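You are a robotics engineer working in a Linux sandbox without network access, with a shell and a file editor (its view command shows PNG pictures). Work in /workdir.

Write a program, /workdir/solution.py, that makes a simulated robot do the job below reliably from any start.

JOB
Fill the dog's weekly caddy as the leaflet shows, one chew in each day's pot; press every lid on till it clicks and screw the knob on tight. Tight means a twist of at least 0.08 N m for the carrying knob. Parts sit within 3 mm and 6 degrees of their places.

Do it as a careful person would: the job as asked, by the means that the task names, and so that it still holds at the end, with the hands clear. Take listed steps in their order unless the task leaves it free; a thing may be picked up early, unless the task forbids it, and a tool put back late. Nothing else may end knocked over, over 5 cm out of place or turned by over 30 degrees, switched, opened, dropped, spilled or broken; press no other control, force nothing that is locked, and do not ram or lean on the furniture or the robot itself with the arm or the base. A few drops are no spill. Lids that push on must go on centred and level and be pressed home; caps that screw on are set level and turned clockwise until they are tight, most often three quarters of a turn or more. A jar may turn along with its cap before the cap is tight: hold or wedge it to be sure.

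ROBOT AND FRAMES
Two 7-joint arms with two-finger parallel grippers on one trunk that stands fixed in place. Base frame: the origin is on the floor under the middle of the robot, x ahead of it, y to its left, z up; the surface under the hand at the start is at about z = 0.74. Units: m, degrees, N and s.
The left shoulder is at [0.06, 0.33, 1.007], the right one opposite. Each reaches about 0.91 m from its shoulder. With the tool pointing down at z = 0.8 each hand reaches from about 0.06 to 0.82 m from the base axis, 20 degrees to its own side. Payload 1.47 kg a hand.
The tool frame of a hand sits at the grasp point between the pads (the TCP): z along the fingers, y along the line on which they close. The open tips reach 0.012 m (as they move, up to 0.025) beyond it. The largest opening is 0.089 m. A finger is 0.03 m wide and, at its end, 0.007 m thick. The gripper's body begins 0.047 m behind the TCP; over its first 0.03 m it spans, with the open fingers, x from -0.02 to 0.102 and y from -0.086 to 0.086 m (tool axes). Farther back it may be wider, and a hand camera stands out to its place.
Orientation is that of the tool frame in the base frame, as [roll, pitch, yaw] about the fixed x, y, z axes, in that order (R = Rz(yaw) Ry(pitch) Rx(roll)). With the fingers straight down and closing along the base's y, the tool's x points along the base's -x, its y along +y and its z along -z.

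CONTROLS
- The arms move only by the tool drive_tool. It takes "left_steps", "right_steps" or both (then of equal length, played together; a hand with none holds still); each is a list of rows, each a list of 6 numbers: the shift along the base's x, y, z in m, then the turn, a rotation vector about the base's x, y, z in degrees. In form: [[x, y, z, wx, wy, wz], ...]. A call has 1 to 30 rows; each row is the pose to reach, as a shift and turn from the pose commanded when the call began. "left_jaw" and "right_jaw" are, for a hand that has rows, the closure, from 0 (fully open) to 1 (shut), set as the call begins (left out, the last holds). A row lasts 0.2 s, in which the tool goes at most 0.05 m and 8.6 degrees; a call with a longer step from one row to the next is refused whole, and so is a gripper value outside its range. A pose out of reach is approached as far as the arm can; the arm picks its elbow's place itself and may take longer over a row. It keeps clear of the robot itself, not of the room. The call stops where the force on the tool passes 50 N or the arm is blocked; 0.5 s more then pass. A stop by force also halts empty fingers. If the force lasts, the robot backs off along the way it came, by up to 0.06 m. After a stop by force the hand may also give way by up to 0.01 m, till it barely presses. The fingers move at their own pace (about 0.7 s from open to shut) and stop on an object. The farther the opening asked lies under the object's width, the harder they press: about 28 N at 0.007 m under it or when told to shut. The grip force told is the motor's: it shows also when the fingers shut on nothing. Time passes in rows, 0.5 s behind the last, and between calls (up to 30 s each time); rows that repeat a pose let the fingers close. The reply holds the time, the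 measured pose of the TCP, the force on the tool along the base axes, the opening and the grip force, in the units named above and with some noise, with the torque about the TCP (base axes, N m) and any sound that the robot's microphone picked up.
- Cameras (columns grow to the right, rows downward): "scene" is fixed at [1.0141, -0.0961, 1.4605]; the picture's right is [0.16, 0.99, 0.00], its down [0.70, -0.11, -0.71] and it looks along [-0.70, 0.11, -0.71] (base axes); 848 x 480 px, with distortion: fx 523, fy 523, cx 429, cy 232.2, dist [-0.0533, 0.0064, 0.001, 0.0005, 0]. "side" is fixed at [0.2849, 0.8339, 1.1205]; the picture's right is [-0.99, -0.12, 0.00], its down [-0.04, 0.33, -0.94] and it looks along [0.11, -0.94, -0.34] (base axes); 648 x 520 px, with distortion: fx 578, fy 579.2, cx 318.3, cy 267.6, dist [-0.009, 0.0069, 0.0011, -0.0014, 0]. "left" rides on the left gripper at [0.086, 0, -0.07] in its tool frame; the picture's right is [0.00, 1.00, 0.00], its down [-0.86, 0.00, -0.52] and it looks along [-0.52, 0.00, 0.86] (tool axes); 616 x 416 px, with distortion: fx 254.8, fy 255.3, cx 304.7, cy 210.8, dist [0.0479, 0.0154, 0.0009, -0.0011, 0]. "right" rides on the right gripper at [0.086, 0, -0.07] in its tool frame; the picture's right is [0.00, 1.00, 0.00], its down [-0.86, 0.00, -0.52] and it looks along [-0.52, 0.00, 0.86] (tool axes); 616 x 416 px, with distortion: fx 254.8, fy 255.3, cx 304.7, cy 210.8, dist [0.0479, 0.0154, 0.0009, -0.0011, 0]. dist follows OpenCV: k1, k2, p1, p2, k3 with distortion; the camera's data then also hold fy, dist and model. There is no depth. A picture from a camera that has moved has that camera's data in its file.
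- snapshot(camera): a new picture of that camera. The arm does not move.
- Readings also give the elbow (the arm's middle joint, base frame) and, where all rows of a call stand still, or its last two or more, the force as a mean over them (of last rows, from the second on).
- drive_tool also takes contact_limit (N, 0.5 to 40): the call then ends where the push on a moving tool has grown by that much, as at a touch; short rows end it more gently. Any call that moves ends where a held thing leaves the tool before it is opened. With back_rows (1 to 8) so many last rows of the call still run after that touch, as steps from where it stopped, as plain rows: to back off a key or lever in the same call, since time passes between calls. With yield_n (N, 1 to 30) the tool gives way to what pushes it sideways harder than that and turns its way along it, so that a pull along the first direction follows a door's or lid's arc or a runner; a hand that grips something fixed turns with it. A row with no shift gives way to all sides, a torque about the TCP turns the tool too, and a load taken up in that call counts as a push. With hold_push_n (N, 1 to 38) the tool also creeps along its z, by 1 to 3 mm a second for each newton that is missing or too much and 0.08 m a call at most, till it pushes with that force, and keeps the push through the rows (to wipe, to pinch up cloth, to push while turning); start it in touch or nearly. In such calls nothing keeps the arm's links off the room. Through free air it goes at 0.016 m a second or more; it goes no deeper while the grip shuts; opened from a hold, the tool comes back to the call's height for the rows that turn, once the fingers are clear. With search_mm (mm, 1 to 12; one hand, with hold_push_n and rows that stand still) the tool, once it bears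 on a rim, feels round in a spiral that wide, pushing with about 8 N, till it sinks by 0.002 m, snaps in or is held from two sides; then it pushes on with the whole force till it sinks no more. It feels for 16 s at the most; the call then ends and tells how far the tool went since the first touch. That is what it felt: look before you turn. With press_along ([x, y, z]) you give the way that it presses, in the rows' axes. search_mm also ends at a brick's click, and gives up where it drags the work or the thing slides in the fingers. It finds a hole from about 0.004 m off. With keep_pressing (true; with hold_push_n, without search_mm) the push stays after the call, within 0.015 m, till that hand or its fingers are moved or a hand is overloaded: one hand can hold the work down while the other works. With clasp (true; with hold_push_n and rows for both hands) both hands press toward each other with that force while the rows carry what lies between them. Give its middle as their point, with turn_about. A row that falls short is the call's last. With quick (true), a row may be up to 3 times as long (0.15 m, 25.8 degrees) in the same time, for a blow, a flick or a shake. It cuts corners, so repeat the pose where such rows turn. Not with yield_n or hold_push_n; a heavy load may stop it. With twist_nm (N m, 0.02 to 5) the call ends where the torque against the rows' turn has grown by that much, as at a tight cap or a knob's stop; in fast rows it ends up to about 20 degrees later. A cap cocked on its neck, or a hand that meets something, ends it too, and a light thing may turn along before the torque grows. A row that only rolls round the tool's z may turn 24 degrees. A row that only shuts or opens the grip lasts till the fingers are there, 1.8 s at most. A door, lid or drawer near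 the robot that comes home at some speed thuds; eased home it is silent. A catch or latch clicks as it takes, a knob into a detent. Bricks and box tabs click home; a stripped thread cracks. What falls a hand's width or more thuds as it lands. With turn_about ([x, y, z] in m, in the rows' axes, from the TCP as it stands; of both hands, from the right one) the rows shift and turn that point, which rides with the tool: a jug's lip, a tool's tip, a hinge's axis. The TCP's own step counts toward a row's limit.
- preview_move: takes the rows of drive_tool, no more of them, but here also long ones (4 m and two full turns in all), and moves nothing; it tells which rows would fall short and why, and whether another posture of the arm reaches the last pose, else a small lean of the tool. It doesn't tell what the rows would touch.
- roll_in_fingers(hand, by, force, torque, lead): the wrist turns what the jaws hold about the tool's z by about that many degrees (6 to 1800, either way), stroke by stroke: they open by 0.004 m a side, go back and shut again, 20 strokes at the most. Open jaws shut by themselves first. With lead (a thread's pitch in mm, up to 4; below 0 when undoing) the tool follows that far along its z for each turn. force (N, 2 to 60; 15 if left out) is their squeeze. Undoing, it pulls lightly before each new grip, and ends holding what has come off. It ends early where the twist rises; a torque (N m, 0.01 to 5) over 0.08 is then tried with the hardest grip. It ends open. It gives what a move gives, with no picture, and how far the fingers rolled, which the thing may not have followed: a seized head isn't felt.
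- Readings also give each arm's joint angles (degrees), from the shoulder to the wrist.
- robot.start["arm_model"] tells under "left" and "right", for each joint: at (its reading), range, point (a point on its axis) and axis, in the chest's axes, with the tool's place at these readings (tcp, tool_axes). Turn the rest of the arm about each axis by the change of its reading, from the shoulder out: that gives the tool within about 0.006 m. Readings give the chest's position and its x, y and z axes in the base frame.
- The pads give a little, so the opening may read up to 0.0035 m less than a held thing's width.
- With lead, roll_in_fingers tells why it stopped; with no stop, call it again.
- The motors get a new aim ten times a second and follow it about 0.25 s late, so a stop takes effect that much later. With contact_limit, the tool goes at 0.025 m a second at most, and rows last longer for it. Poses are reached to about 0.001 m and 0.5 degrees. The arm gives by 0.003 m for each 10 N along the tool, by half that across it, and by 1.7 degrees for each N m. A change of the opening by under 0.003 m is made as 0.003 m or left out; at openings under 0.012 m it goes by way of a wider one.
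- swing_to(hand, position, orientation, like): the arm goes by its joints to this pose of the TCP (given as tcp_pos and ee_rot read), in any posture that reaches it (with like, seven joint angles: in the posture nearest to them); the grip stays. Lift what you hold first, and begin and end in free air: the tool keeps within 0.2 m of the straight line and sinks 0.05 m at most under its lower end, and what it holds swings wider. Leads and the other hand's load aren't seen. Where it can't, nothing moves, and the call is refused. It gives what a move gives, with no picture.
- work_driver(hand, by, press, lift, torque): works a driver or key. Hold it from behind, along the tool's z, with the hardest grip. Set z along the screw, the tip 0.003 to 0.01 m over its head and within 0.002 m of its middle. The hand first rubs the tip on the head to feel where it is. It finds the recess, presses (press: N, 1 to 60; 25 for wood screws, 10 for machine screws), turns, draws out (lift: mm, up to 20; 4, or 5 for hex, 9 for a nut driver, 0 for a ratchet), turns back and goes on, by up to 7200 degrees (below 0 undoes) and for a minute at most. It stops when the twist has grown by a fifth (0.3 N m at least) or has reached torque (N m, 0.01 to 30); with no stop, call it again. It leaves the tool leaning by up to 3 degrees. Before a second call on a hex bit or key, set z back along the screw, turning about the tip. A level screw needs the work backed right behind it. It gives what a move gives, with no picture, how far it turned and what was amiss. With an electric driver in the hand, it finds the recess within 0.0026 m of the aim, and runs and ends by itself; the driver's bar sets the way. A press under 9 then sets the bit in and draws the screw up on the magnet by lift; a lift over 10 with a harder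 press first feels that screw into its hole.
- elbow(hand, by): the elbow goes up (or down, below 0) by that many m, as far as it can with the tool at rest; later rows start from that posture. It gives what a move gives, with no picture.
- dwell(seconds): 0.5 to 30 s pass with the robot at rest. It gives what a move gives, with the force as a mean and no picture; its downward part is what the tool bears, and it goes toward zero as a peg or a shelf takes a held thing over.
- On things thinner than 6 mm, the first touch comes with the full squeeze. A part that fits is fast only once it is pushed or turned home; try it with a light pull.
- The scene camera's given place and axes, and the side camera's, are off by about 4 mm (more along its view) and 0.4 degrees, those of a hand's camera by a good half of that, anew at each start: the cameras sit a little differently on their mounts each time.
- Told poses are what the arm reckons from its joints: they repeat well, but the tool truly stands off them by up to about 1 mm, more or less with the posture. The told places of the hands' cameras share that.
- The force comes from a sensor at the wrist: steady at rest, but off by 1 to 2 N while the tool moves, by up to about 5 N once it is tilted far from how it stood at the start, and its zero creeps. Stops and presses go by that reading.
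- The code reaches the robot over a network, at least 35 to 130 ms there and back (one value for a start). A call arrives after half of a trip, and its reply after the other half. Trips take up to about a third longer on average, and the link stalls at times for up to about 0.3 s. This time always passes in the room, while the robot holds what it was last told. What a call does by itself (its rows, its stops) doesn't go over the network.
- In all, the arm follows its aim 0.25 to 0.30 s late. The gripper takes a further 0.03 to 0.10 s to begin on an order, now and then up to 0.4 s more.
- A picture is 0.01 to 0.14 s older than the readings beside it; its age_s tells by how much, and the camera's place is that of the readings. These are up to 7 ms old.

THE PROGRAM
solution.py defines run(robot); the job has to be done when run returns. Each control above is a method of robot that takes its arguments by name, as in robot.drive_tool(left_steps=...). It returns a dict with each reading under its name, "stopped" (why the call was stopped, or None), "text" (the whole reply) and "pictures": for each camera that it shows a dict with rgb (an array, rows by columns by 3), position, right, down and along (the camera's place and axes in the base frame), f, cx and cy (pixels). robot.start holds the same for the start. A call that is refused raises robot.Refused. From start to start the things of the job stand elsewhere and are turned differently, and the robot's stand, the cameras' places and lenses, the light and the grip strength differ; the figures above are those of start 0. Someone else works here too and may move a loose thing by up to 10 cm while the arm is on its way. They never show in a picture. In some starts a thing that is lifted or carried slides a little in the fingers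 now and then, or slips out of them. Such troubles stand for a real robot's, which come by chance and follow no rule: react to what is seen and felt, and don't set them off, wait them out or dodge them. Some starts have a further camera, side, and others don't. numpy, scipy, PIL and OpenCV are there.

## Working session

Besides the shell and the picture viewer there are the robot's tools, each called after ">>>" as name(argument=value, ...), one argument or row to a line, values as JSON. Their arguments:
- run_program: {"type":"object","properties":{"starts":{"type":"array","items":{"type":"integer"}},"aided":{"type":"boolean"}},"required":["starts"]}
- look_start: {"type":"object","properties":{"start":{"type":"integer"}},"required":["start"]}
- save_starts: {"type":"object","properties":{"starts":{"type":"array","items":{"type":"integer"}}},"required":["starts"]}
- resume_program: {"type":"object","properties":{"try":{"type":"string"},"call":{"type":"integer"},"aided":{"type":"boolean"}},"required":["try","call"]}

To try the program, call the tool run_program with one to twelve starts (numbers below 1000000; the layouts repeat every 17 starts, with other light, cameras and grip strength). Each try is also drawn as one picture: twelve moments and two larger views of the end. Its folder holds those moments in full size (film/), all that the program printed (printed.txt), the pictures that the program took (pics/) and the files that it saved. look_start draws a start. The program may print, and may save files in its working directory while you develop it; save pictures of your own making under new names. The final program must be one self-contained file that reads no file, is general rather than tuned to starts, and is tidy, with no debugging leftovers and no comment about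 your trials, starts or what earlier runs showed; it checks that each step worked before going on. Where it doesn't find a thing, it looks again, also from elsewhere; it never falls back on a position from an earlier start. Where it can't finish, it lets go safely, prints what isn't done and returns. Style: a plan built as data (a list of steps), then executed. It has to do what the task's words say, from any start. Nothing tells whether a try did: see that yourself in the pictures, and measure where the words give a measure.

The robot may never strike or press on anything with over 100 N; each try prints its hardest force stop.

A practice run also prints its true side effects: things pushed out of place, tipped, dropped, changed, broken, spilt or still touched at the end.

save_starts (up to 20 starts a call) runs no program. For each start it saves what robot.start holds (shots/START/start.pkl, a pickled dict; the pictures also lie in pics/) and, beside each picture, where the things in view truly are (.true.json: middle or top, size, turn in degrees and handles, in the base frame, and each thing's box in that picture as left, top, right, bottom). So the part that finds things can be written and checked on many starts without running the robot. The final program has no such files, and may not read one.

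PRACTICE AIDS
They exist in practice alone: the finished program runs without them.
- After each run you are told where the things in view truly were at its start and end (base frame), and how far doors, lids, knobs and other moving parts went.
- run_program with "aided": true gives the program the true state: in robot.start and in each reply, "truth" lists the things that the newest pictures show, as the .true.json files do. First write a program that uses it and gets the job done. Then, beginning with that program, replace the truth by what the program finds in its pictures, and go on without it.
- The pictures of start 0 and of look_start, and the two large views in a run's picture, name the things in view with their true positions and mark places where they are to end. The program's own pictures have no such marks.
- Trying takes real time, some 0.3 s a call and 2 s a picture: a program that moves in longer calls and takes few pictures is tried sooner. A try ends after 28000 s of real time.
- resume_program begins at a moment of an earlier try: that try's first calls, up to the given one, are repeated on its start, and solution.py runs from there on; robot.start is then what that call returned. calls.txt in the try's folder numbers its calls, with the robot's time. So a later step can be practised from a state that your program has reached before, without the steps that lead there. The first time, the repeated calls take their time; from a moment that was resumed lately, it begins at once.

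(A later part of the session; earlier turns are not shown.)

```bash
cd /workdir && ls && cat build.sh && wc -l src/*.py
```

```text
__pycache__
build.sh
cam.py
ed.py
ld.py
leaf.py
lib.py
lib0.py
ls.py
mock.py
pics
rp.py
runs
seats.pkl
shots
solution.py
src
src_v1
start0
t1.py
t10.py
t11.py
t12.py
t13.py
t14.py
t15.py
t16.py
t2.py
t3.py
t4.py
t5.py
t6.py
t7.py
t8.py
t9.py
tr.py
v
#!/bin/bash
# build.sh dev|final
cd /workdir
F="src/a_base.py src/b_fit.py src/b_parts.py src/c_hand.py src/d_grips.py src/e_job.py"
if [ "$1" = final ]; then cat $F | grep -v '#dev$' > solution.py; else cat $F src/x_dev.py $2 > solution.py; fi
python3 -m py_compile solution.py && wc -l solution.py
  179 src/a_base.py
   97 src/b_fit.py
  314 src/b_parts.py
  223 src/c_hand.py
  174 src/d_grips.py
  565 src/e_job.py
   33 src/x_collect.py
   57 src/x_dev.py
   77 src/x_exp1.py
   68 src/x_exp2.py
   18 src/x_probe.py
 1805 total
```

```bash
cd /workdir && cat src/a_base.py src/b_fit.py
```

```text
"""Fills the weekly chew caddy: seven chews, seven lids, then the carrying knob."""
from copy import copy
from dataclasses import dataclass, field
from itertools import product

import cv2
import numpy as np
from scipy import ndimage
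from scipy.optimize import least_squares
from scipy.spatial.transform import Rotation

UP = np.array([0.0, 0.0, 1.0])
TOOL_DOWN = np.diag([-1.0, 1.0, -1.0])

# The kit, in metres. Heights count from the table top.
TABLE_Z = 0.74
BOARD_H, BOARD_HALF, BOARD_SHIFT = 0.0117, (0.16, 0.32), -0.04
BASE_R, BASE_H = 0.092, 0.028
RING_R, POT_R, POT_INNER_R, RIM_H, POT_FLOOR_H = 0.064, 0.0185, 0.0153, 0.0532, 0.0295
POST_R, STUD_H = 0.009, 0.075
DAYS = ("Mon", "Tue", "Wed", "Thu", "Fri", "Sat", "Sun")
POT_HUES = {"Mon": (0, 0.6), "Tue": (25, 0.72), "Wed": (52, 0.6),
            "Fri": (172, 0.45), "Sat": (220, 0.5), "Sun": (272, 0.35)}  # hue, least saturation


# ---------------------------------------------------------------- geometry

def turn(axis, degrees):
    return Rotation.from_rotvec(np.asarray(axis, float) * degrees, degrees=True).as_matrix()


def unit(v):
    return v / np.maximum(np.linalg.norm(v, axis=-1, keepdims=True), 1e-12)


def heading(v):
    return np.degrees(np.arctan2(v[1], v[0]))


def level(degrees):
    return np.array([np.cos(np.radians(degrees)), np.sin(np.radians(degrees)), 0.0])


def wrap(degrees, period=360.0):
    return (degrees + period / 2) % period - period / 2


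def angle_between(a, b):
    return np.degrees(np.arccos(np.clip(unit(a) @ unit(b), -1, 1)))


def swing(a, b):
    """The smallest rotation that takes direction a to direction b."""
    axis = np.cross(a, b)
    if np.linalg.norm(axis) < 1e-9:
        axis = np.cross(a, np.roll(a, 1) + [0.1, 0.2, 0.3])
    return turn(unit(axis), angle_between(a, b))


def circle(radius, z=0.0, n=48):
    a = np.arange(n) * 2 * np.pi / n
    return np.c_[radius * np.cos(a), radius * np.sin(a), np.full(n, z)]


def flat_distance(a, b):
    return np.linalg.norm((np.asarray(a) - b)[..., :2], axis=-1)


@dataclass
class Pose:
    pos: np.ndarray
    rot: np.ndarray = field(default_factory=lambda: np.eye(3))

    def __matmul__(self, other):
        return Pose(self.pos + self.rot @ other.pos, self.rot @ other.rot)

    def inverse(self):
        return Pose(-self.rot.T @ self.pos, self.rot.T)

    def apply(self, points):
        return np.asarray(points, float) @ self.rot.T + self.pos

    def local(self, points):
        return (np.asarray(points, float) - self.pos) @ self.rot

    def shifted(self, by):
        return Pose(self.pos + by, self.rot)

    def at_height(self, z):
        return Pose(np.r_[self.pos[:2], z], self.rot)

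    def nudged(self, step):
        """Shifted by step[:3] (mm) and turned by step[3:] (degrees) in the outer frame."""
        return Pose(self.pos + step[:3] / 1000, turn(step[3:], 1) @ self.rot)

    def is_near(self, other, distance, degrees):
        return bool(np.linalg.norm(self.pos - other.pos) < distance
                    and np.trace(self.rot.T @ other.rot) > 1 + 2 * np.cos(np.radians(degrees)))

    @property
    def axis(self):
        return self.rot[:, 2]


class View:
    """A picture with the pose and the lens of the camera that took it."""

    def __init__(self, picture, mount=None):
        self.rgb = np.asarray(picture["rgb"], np.float32)
        axes = np.array([picture["right"], picture["down"], picture["along"]], float).T
        self.told = Pose(np.array(picture["position"], float), Rotation.from_matrix(axes).as_matrix())
        self.pose = self.told if mount is None else self.told @ mount
        self.focal = np.array([picture["f"], picture.get("fy", picture["f"])], float)
        self.middle = np.array([picture["cx"], picture["cy"]], float)
        self.dist = np.array(picture.get("dist", np.zeros(5)), float)
        self.hidden = np.zeros(self.rgb.shape[:2], np.uint8)
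        self.brightness = np.log(self.rgb.max(2) + 20)

    def project(self, points, pose=None):
        q = (pose or self.pose).local(points)
        xy = np.clip(q[..., :2] / np.maximum(q[..., 2:], 1e-4), -1.6, 1.6)
        x, y = xy[..., 0], xy[..., 1]
        k1, k2, p1, p2, k3 = self.dist
        r2 = x * x + y * y
        gain = 1 + r2 * (k1 + r2 * (k2 + r2 * k3))
        bent = np.stack([x * gain + 2 * p1 * x * y + p2 * (r2 + 2 * x * x),
                         y * gain + p1 * (r2 + 2 * y * y) + 2 * p2 * x * y], -1)
        return np.where(q[..., 2:] > 1e-3, bent * self.focal + self.middle, -1e4)

    def on_plane(self, pixels, z):
        pixels = np.asarray(pixels, float)
        lens = np.array([[self.focal[0], 0, self.middle[0]], [0, self.focal[1], self.middle[1]], [0, 0, 1]])
        xy = cv2.undistortPointsIter(pixels.reshape(-1, 1, 2), lens, self.dist, None, None,
                                     (cv2.TERM_CRITERIA_COUNT, 20, 0)).reshape(-1, 2)
        rays = np.c_[xy, np.ones(len(xy))] @ self.pose.rot.T
        points = self.pose.pos + rays * ((z - self.pose.pos[2]) / np.minimum(rays[:, 2:], -1e-3))
        return points.reshape(pixels.shape[:-1] + (3,))

    def sample(self, pixels, image=None):
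        pixels = np.asarray(pixels, np.float32)
        image = self.rgb if image is None else image
        return cv2.remap(image, pixels[..., 0], pixels[..., 1], cv2.INTER_LINEAR)

    def shows(self, pixels):
        height, width = self.hidden.shape
        u, v = np.round(pixels[..., 0]).astype(int), np.round(pixels[..., 1]).astype(int)
        inside = (u >= 1) & (u < width - 1) & (v >= 1) & (v < height - 1)
        return inside & (self.hidden[np.clip(v, 0, height - 1), np.clip(u, 0, width - 1)] == 0)


# ---------------------------------------------------------------- the caddy

def pot_offset(day):
    """A pot's rim centre in the caddy's frame, which lies on the table under the post."""
    return RING_R * level(180 - DAYS.index(day) * 360 / len(DAYS)) + RIM_H * UP


def spot_caddy(views):
    """The caddy's rough pose, from where its ring of coloured pots shows; None if it doesn't."""
    cell = 0.004
    xs, ys = np.arange(0.1, 1.0, cell), np.arange(-0.6, 0.6, cell)
    grid = np.stack(np.meshgrid(xs, ys, [TABLE_Z + RIM_H - 0.004], indexing="ij"), -1)[:, :, 0]
    shares = {day: np.zeros(grid.shape[:2]) for day in POT_HUES}
    for view in views:
        hsv = cv2.cvtColor(view.sample(view.project(grid)) / 255, cv2.COLOR_RGB2HSV)
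        for day, (hue, saturation) in POT_HUES.items():
            match = (abs(wrap(hsv[..., 0] - hue)) < 16) & (hsv[..., 1] > saturation) & (hsv[..., 2] > 0.1)
            near = ndimage.gaussian_filter(match.astype(float), 0.011 / cell)
            around = ndimage.gaussian_filter(match.astype(float), 0.03 / cell)
            shares[day] += np.maximum(near - around, 0)
    best_score, best = 0.2, None
    for yaw in range(-180, 180, 6):
        rot = turn(UP, yaw)
        score = np.mean([np.sqrt(np.roll(share, -np.round(rot @ pot_offset(day) / cell).astype(int)[:2], (0, 1)))
                         for day, share in shares.items()], 0) ** 2
        i, j = np.unravel_index(score.argmax(), score.shape)
        if score[i, j] > best_score:
            best_score, best = score[i, j], Pose(np.array([xs[i], ys[j], TABLE_Z]), rot)
    return best


# ---------------------------------------------------------------- fitting outlines to pictures

@dataclass
class Edges:
    """Points of a model and where their edges were found in a view."""
    view: View
    points: np.ndarray
    normals: np.ndarray
    found: np.ndarray
    clear: np.ndarray

    def misses(self, pose, camera=None):
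        return ((self.view.project(pose.apply(self.points), camera) - self.found) * self.normals).sum(1)

    def errors(self, pose, camera=None):
        return self.misses(pose, camera)[self.clear]


def find_edges(view, pose, points, normals, reach, image, least):
    """Looks along each normal for the steepest fall of `image` (any change, if it has colours)."""
    pixels = view.project(pose.apply(points))
    shown = view.shows(pixels) & view.shows(pixels + 2 * normals) & view.shows(pixels - 2 * normals)
    points, normals, pixels = points[shown], normals[shown], pixels[shown]
    if not len(points):
        return Edges(view, points, normals, pixels, np.zeros(0, bool))
    steps = np.arange(-reach - 2, reach + 2.01, 0.5)
    tangents = normals[:, ::-1] * [1, -1]
    lines = pixels[:, None] + steps[:, None] * normals[:, None]
    profile = np.mean([view.sample(lines + k * tangents[:, None], image) for k in (-1, 0, 1)], 0)
    slope = 2 * ndimage.gaussian_filter1d(profile, 1.2, axis=1, order=1, mode="nearest")
    slope = np.linalg.norm(slope, axis=2) if slope.ndim == 3 else -slope
    peaks = (slope > np.roll(slope, 1, 1)) & (slope >= np.roll(slope, -1, 1)) & (abs(steps) <= reach)
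    best = (np.where(peaks, slope, 0) * np.exp(-0.5 * (steps / reach) ** 2)).argmax(1).clip(1, len(steps) - 2)
    before, at, after = (slope[np.arange(len(best)), best + k] for k in (-1, 0, 1))
    offset = steps[best] + 0.25 * np.clip((before - after) / np.minimum(before - 2 * at + after, -1e-9), -2, 2)
    clear = peaks[np.arange(len(best)), best] & (at > least)
    return Edges(view, points, normals, pixels + offset[:, None] * normals, clear)


def rim_edges(view, caddy, day, reach):
    """The inner edge of an open pot's bright rim."""
    points = circle(POT_INNER_R, n=32) + pot_offset(day)
    pixels = view.project(caddy.apply(points))
    along = np.roll(pixels, -1, 0) - np.roll(pixels, 1, 0)
    normals = unit(along[:, ::-1] * [1, -1])
    normals *= np.sign(((pixels.mean(0) - pixels) * normals).sum(1))[:, None]
    return find_edges(view, caddy, points, normals, reach, view.brightness, 0.04)


def solve(errors, spreads, scale=0.4):
    """The small step that makes the errors (pixels) least; spreads says how far each value may go."""
    spreads = np.asarray(spreads, float)
    free = spreads > 0

    def step(values):
        full = np.zeros(len(spreads))
        full[free] = values
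        return full

    def costs(values):
        e = errors(step(values)) / scale
        return np.r_[np.sign(e) * np.sqrt(np.log1p(e * e)), values / spreads[free]]

    return step(least_squares(costs, np.zeros(free.sum()), method="lm", x_scale=1.0, max_nfev=150,
                              xtol=1e-3, ftol=1e-4).x)


def agreement(edges, pose, within=1.0):
    """How many of the looked-for edge points lie on the model, and their share."""
    good = sum((abs(e.errors(pose)) < within).sum() for e in edges)
    return good, good / max(1, sum(len(e.clear) for e in edges))


def calibrate(views, caddy):
    """The camera's true seat on the hand and the caddy's pose, from several views of the open pots."""
    placed = []
    for view in views:
        pose = caddy
        for reach in (8, 6, 3):
            edges = [rim_edges(view, pose, day, reach) for day in DAYS]
            pose = pose.nudged(solve(lambda s: np.concatenate([e.errors(pose.nudged(s)) for e in edges]),
                                     [10, 10, 5, 1, 1, 5], reach / 4))
        placed.append(pose)
    edges = [rim_edges(view, pose, day, 2) for view, pose in zip(views, placed) for day in DAYS]
    edges = [Edges(v, *(np.concatenate([getattr(e, name) for e in edges if e.view is v])
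                        for name in ("points", "normals", "found", "clear"))) for v in views]
    seat, start = Pose(np.zeros(3)), Pose(np.r_[placed[0].pos[:2], TABLE_Z], turn(UP, heading(placed[0].rot[:, 0])))
    for scale in (3, 0.4):
        step = solve(lambda s: np.concatenate([e.errors(start.nudged(s[:6]), e.view.told @ seat.nudged(s[6:]))
                                               for e in edges]),
                     [20, 20, 0, 0, 0, 10, 5, 5, 5, 0.5, 0.5, 0.5], scale)
        start, seat = start.nudged(step[:6]), seat.nudged(step[6:])
    for view in views:
        view.pose = view.told @ seat
    return seat, start, agreement(edges, start)[1]
```

```bash
cd /workdir && cat src/b_parts.py
```

```text
# ---------------------------------------------------------------- the loose parts

@dataclass(eq=False)
class Kind:
    """A sort of part: its convex pieces about its middle, and its colour beside the board's."""
    name: str
    pieces: list
    width: float
    height: float
    bite: float
    light: tuple
    hue: tuple
    chroma: tuple

    @property
    def is_chew(self):
        return self.name.endswith("chew")

    @property
    def points(self):
        return np.concatenate(self.pieces)


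def rounded_cube(side, radius):
    ball = unit(np.array([[x, y, z] for x in (0, 1) for y in (0, 1) for z in (0, 1)][1:], float)) * radius
    return np.concatenate([(ball + side / 2 - radius) * [x, y, z] for x in (-1, 1) for y in (-1, 1) for z in (-1, 1)])


def turned_shape(*rings):
    return np.concatenate([circle(radius, z) for radius, z in rings])


CUBE = [rounded_cube(0.017, 0.0032)]
JOINT = Kind("joint chew", CUBE, 0.017, 0.017, 0.007, (-9, -0.02), (-43, -22), (0.36, 0.9))
PROBIOTIC = Kind("probiotic chew", CUBE, 0.017, 0.017, 0.007, (-9, 9), (-135, -85), (0.45, 9))
SALMON = Kind("salmon chew", CUBE, 0.017, 0.017, 0.007, (-0.7, 9), (-24, 5), (0.36, 0.8))
LID = Kind("lid", [turned_shape((0.022, -0.0055), (0.022, 0.005), (0.021, 0.006))],
           0.044, 0.012, 0.0095, (0.3, 9), (-999, 999), (-9, 0.3))
KNOB = Kind("knob", [turned_shape((0.0153, 0.0003), (0.0164, 0.0014), (0.0164, 0.0121), (0.0135, 0.015)),
                     turned_shape((0.0109, -0.015), (0.0117, -0.0142), (0.0117, 0.0003))],
            0.0334, 0.030, 0.0135, (-9, 0.2), (-70, 10), (0.05, 0.22))
LID_WINDOW, LID_SEAT = circle(0.0168, 0.006), -0.002
KINDS = (JOINT, PROBIOTIC, SALMON, LID, KNOB)


@dataclass(eq=False)
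class Part:
    kind: Kind
    pose: Pose
    score: float = 1.0
    setbacks: int = 0
    taker: object = None
    balked: tuple = ()

    def inherit(self, other):
        self.setbacks, self.taker, self.balked = max(self.setbacks, other.setbacks), other.taker, other.balked


class Bench:
    """The caddy and the board that it is cleated to, as one hand reckons them."""

    def __init__(self, caddy):
        self.caddy = caddy
        self.board = caddy @ Pose(np.array([BOARD_SHIFT, 0, BOARD_H]))
        self.board_colour = np.array([75.0, 80.0, 80.0])

    def on_board(self, points, margin=0.0):
        return (abs(self.board.local(points)[..., :2]) < np.array(BOARD_HALF) - margin).all(-1)

    def ground(self, points, margin=0.0):
        return TABLE_Z + BOARD_H * self.on_board(points, margin)

    def leaflet_gap(self, points):
        """The leaflet stands behind the board and leans back."""
        local = self.board.local(points)
        return (BOARD_HALF[0] + 0.015 + local[:, 2] * np.tan(np.radians(26)) - local[:, 0]).min()


def hide(view, points):
    hull = cv2.convexHull(np.clip(view.project(points), -2000, 2000).astype(np.int32))
    cv2.fillConvexPoly(view.hidden, hull, 1)


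def box(xs, ys, zs):
    return np.array([[x, y, z] for x in xs for y in ys for z in zs], float)


def hide_fingers(view, tool, opening):
    half, tip = opening / 2, tip_reach(opening)
    for side in (-1, 1):
        hide(view, tool.apply(box((-0.016, 0.017), (side * (half + 0.001), side * (half + 0.010)), (tip + 0.001, 0))))
        hide(view, tool.apply(box((-0.016, 0.017), (side * half, side * (half + 0.016)), (tip - 0.018, tip - 0.06))))
        hide(view, tool.apply(box((-0.016, 0.019), (side * half, side * (half + 0.03)), (tip - 0.04, tip - 0.07))))
    view.hidden[-25:] = 1


def measure_tones(view, bench):
    """Gives the view each pixel's lightness, redness and blueness beside the board's."""
    spots = bench.board.apply(box(np.linspace(-0.15, 0.15, 31), np.linspace(-0.31, 0.31, 63), [0]))
    pixels = view.project(spots[flat_distance(spots, bench.caddy.pos) > 0.11])
    pixels = pixels[view.shows(pixels)]
    if len(pixels):
        colours = view.sample(pixels[None])[0]
        greyish = (abs(np.log((colours[:, 0] + 4) / (colours[:, 2] + 4))) < 0.35) & (colours[:, 1] > 30)
        if greyish.sum() > 40:
            bench.board_colour = np.median(colours[greyish], 0)
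    ratio = np.log((cv2.GaussianBlur(view.rgb, (0, 0), 0.7) + 4) / (bench.board_colour + 4)).astype(np.float32)
    view.tones = ratio[..., 1], ratio[..., 0] - ratio[..., 1], ratio[..., 2] - ratio[..., 1]
    view.maps = {}
    rows, columns = view.hidden.shape
    coarse = np.stack(np.meshgrid(np.arange(1.5, columns, 4), np.arange(1.5, rows, 4)), -1)
    off_board = ~bench.on_board(view.on_plane(coarse, bench.board.pos[2]), -0.006)
    view.off_board = cv2.resize(off_board.astype(np.float32), (columns, rows))


def likeness(view, kind):
    """How much each pixel looks like this kind of part, 0 to 1."""
    def between(values, limits, soft):
        return np.clip(0.5 + np.minimum(values - limits[0], limits[1] - values) / soft, 0, 1)

    if kind not in view.maps:
        light, red, blue = view.tones
        if kind is KNOB:
            red, blue = cv2.GaussianBlur(red, (0, 0), 1.2), cv2.GaussianBlur(blue, (0, 0), 1.2)
        chroma = np.hypot(red, blue)
        match = (between(light, kind.light, 0.3) * between(np.degrees(np.arctan2(blue, red)), kind.hue, 10)
                 * between(chroma, kind.chroma, 0.05 if kind is KNOB else 0.2))
        if kind is KNOB:
            dark = between(light - 0.8 * view.off_board, (-9, -0.55), 0.3)
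            match = np.maximum(match, dark * between(chroma, (-9, 0.36), 0.1))
        view.maps[kind] = match.astype(np.float32)
    return view.maps[kind]


def ring_mean(image, seen, inner, outer, cell):
    """The image's mean over a ring round each cell, and the share of that ring that is seen."""
    n = int(outer / cell) + 1
    radius = np.hypot(*np.mgrid[-n:n + 1, -n:n + 1]) * cell
    ring = ((radius >= inner) & (radius <= outer)).astype(np.float32)
    total, share = (cv2.filter2D(a, -1, ring / ring.sum(), borderType=cv2.BORDER_CONSTANT)
                    for a in (image * seen, seen))
    return total / np.maximum(share, 0.05), share


def spot_parts(view, bench, margin=0.0):
    """The parts that the view shows round the caddy, at their rough places."""
    cell, board, caddy = 0.002, bench.board, bench.caddy
    xs, ys = np.arange(-0.3, 0.28, cell), np.arange(-0.66, 0.66, cell)
    plane = board.apply(np.stack(np.meshgrid(xs, ys, [0], indexing="ij"), -1)[:, :, 0])
    allowed = ((xs > -BOARD_HALF[0] - 0.036 - margin) & (xs < BOARD_HALF[0] + 0.012 + margin))[:, None]
    allowed = allowed & (flat_distance(plane, caddy.pos) > BASE_R + 0.008)
    allowed &= flat_distance(plane, view.pose.pos) < 1.25 * (view.pose.pos[2] - board.pos[2])
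    behind = np.zeros_like(view.hidden)
    for piece in [turned_shape((BASE_R + 0.009, BOARD_H), (BASE_R, BASE_H))] + [
            pot_offset(day) + turned_shape((0.022, -0.026), (0.023, 0.005)) for day in DAYS]:
        cv2.fillConvexPoly(behind, cv2.convexHull(np.clip(view.project(caddy.apply(piece)), -2000, 2000)
                                                  .astype(np.int32)), 1)
    parts = []
    for kind in KINDS:
        points = plane + UP * kind.height * (0.5 if kind.is_chew else 0.65)
        pixels = view.project(points)
        seen = (view.shows(pixels) & (view.sample(pixels, behind) == 0)).astype(np.float32)
        match = view.sample(pixels, likeness(view, kind))
        radius = kind.width / 2
        body, share = ring_mean(match, seen, 0.7 * radius if kind is LID else 0, 0.9 * radius, cell)
        around, _ = ring_mean(match, seen, radius + 0.007, radius + 0.014, cell)
        score = cv2.GaussianBlur((body - around) * np.clip((share - 0.5) / 0.4, 0, 1), (0, 0), 1.0)
        peaks = (score == ndimage.maximum_filter(score, int(1.5 * kind.width / cell) | 1)) & (score > 0.3) & allowed
        for i, j in zip(*np.nonzero(peaks)):
            pos = points[i, j]
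            if not bench.on_board(pos, -0.3 * radius):
                pos = view.on_plane(pixels[i, j], pos[2] - BOARD_H * (0.4 if kind is LID else 1))
            parts.append(Part(kind, Pose(pos - UP * kind.height * (0 if kind.is_chew else 0.15)), score[i, j]))
    return [p for p in parts if not any(
        q.kind is LID and p.kind is KNOB and flat_distance(p.pose.pos, q.pose.pos) < 0.022 for q in parts)]


def outward(pixels, along):
    normals = unit(along[:, ::-1] * [1, -1])
    return normals * np.sign(((pixels - pixels.mean(0)) * normals).sum(1))[:, None]


def outline(view, kind, pose, spacing=3.0):
    """Points of a part that lie on its silhouette in the view, with their outward normals."""
    hulls = []
    for piece in kind.pieces:
        pixels = view.project(pose.apply(piece)).astype(np.float32)
        order = cv2.convexHull(pixels, returnPoints=False)[:, 0]
        hulls.append((piece[order], pixels[order]))
    points, normals = [], []
    for corners, pixels in hulls:
        sides = np.roll(pixels, -1, 0) - pixels
        lengths = np.maximum(np.linalg.norm(sides, axis=1), 1e-6)
        marks = np.linspace(0, lengths.sum(), int(np.clip(lengths.sum() / spacing, 8, 100)), endpoint=False)
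        index = np.searchsorted(np.cumsum(lengths), marks, "right").clip(0, len(lengths) - 1)
        part = ((marks - np.cumsum(lengths)[index]) / lengths[index] + 1)[:, None]
        at = pixels[index] + part * sides[index]
        free = [all(other is pixels or cv2.pointPolygonTest(other, p.tolist(), True) < -1 for _, other in hulls)
                for p in at]
        points.append((corners[index] + part * (np.roll(corners, -1, 0) - corners)[index])[free])
        normals.append(outward(at, sides[index])[free])
    return np.concatenate(points), np.concatenate(normals)


def part_edges(view, kind, pose, reach, coarse=False, held=False):
    """A part's edges: coarsely by its colour, else by any contrast. Its foot is lost in shadow unless held."""
    points, normals = outline(view, kind, pose)
    if not held:
        lit = points @ pose.rot[2] > (kind.points @ pose.rot[2]).min() + 0.4 * kind.height
        points, normals = points[lit], normals[lit]
    if coarse:
        return find_edges(view, pose, points, normals, reach, likeness(view, kind), 0.08)
    if kind is LID:
        pixels = view.project(pose.apply(LID_WINDOW))
        points = np.r_[points, LID_WINDOW]
        normals = np.r_[normals, outward(pixels, np.roll(pixels, -1, 0) - np.roll(pixels, 1, 0))]
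    return find_edges(view, pose, points, normals, reach, view.rgb, 2.5)


def fit_part(views, kind, pose, spreads, coarse=(9, 6, 4), fine=(3, 2), held=False):
    """The pose that puts the part's outline on its edges in the views, and the share of it that fits."""
    for stage, reach in enumerate(coarse + fine):
        edges = [part_edges(view, kind, pose, reach, stage < len(coarse), held) for view in views]
        if sum(e.clear.sum() for e in edges) < 10:
            return pose, 0.0
        pose = pose.nudged(solve(lambda s: np.concatenate([e.errors(pose.nudged(s)) for e in edges]),
                                 spreads, max(0.6, reach / 4)))
    return pose, min(agreement([part_edges(view, kind, pose, 3, held=held)], pose, 1.2)[1] for view in views)


def resting(kind, pos, rot, floor):
    return Pose(np.r_[pos[:2], floor - (kind.points @ rot[2]).min()], rot)


def locate(views, part, bench):
    """The part's exact pose from close views: flat on the board or the table, else leaning or lying."""
    kind, pos = part.kind, part.pose.pos
    floors = {bench.ground(pos, margin) for margin in (-0.012, 0.005)}
    spin = 30 if kind.is_chew else 0
    fits = []
    for floor, yaw in product(floors, (0, 30, 60) if kind.is_chew else (0,)):
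        pose, share = fit_part(views, kind, resting(kind, pos, turn(UP, yaw), floor), [10, 10, 0.3, 0, 0, spin])
        fits.append((resting(kind, pose.pos, pose.rot, floor), share))
    flat = max(fits, key=lambda fit: fit[1])
    if flat[1] > (0.6 if kind.is_chew else 0.9):
        return flat
    tilt = 73 if kind is KNOB else 27
    guesses = [Pose(pos, turn(level(way), tilt) @ flat[0].rot) for way in range(0, 360, 45 if kind is KNOB else 90)]
    loose = max((fit_part(views, kind, guess, [10, 10, 10, 20, 20, spin], (9, 6, 4, 4)) for guess in guesses),
                key=lambda fit: fit[1])
    return loose if loose[1] > flat[1] + 0.1 and angle_between(loose[0].axis, UP) > 8 else flat


def locate_held(view, tool, part):
    """The pose, in the tool's frame, of a part between the fingers; it may have slid or tipped on the pads."""
    seen = copy(view)
    seen.pose = tool.inverse() @ view.pose
    spreads = [3, 0.5, 0, 0, 0 if part.kind.is_chew else 3, 0]
    fits = [fit_part([seen], part.kind, part.pose.nudged(np.array([slide, 0, 0, 0, 0, 0.0])), spreads, (),
                     (2, 2) if part.kind.is_chew else (4, 3, 2), held=True)
            for slide in (0, 1.5, -1.5, 3, -3, 4.5, -4.5, 6, -6)]
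    best = max(fits, key=lambda fit: fit[1])
    return fits[0] if fits[0][1] > best[1] - 0.15 else best


def refit_caddy(view, caddy, closed):
    """The caddy's pose as this very view has it, from the open pots' rims and the closed pots' lids."""
    def edges_at(pose, reach):
        edges = [rim_edges(view, pose, day, reach) for day in DAYS if day not in closed]
        for day in closed:
            lid = pot_offset(day) + LID_SEAT * UP
            edges.append(part_edges(view, LID, pose @ Pose(lid), reach))
            edges[-1].points = edges[-1].points + lid
        return edges

    for reaches, spreads in (((5, 3, 2), [2, 2, 0.5, 0, 0, 0.5]), ((14, 9, 5, 3, 2), [8, 8, 0.5, 0, 0, 5])):
        pose = caddy
        for reach in reaches:
            edges = edges_at(pose, reach)
            pose = pose.nudged(solve(lambda s: np.concatenate([e.errors(pose.nudged(s)) for e in edges]),
                                     spreads, max(0.4, reach / 5)))
        count, share = agreement(edges_at(pose, 3), pose)
        if count >= 25 and share > 0.6:
            return pose
    return None


def chew_seat(day):
    """A chew's place on its pot's floor, in the caddy's frame."""
    return Pose(pot_offset(day) + (POT_FLOOR_H + JOINT.height / 2 - RIM_H) * UP)


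def locate_in_pot(view, caddy, day, kind):
    """A chew's pose in its pot, seen from above, and how much of its top shows there (0 to 1)."""
    seat = caddy @ chew_seat(day)
    grid = np.moveaxis(np.mgrid[-36:37, -36:37], 0, -1) * 0.0004
    top = seat.apply(np.dstack([grid, np.full(grid.shape[:2], kind.height / 2 - 0.003)]))
    inside = np.linalg.norm(grid, axis=-1) < POT_INNER_R - 0.001
    match, spots = view.sample(view.project(top), likeness(view, kind))[inside], grid[inside]

    def square(values):
        x, y, yaw, half = values
        beyond = abs((1000 * spots - [x, y]) @ turn(UP, yaw)[:2, :2]) - (half - 2.5)
        return 1 / (1 + np.exp((np.linalg.norm(np.maximum(beyond, 0), axis=1) - 2.5) / 0.35))

    middle, half = 1000 * match @ spots / max(match.sum(), 1), 500 * kind.width
    fit = min((least_squares(lambda v: np.r_[square(v) - match, 2 * (v[3] - half)], [*middle, yaw, half],
                             loss="soft_l1", f_scale=0.3, x_scale=[1, 1, 8, 1], max_nfev=25)
               for yaw in (-30, 0, 30)), key=lambda result: result.cost).x
    shape = square(fit)
    pose = seat @ Pose(np.r_[fit[:2] / 1000, 0], turn(UP, wrap(fit[2], 90)))
    return pose, (shape @ match) / max(shape.sum(), 1)
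```

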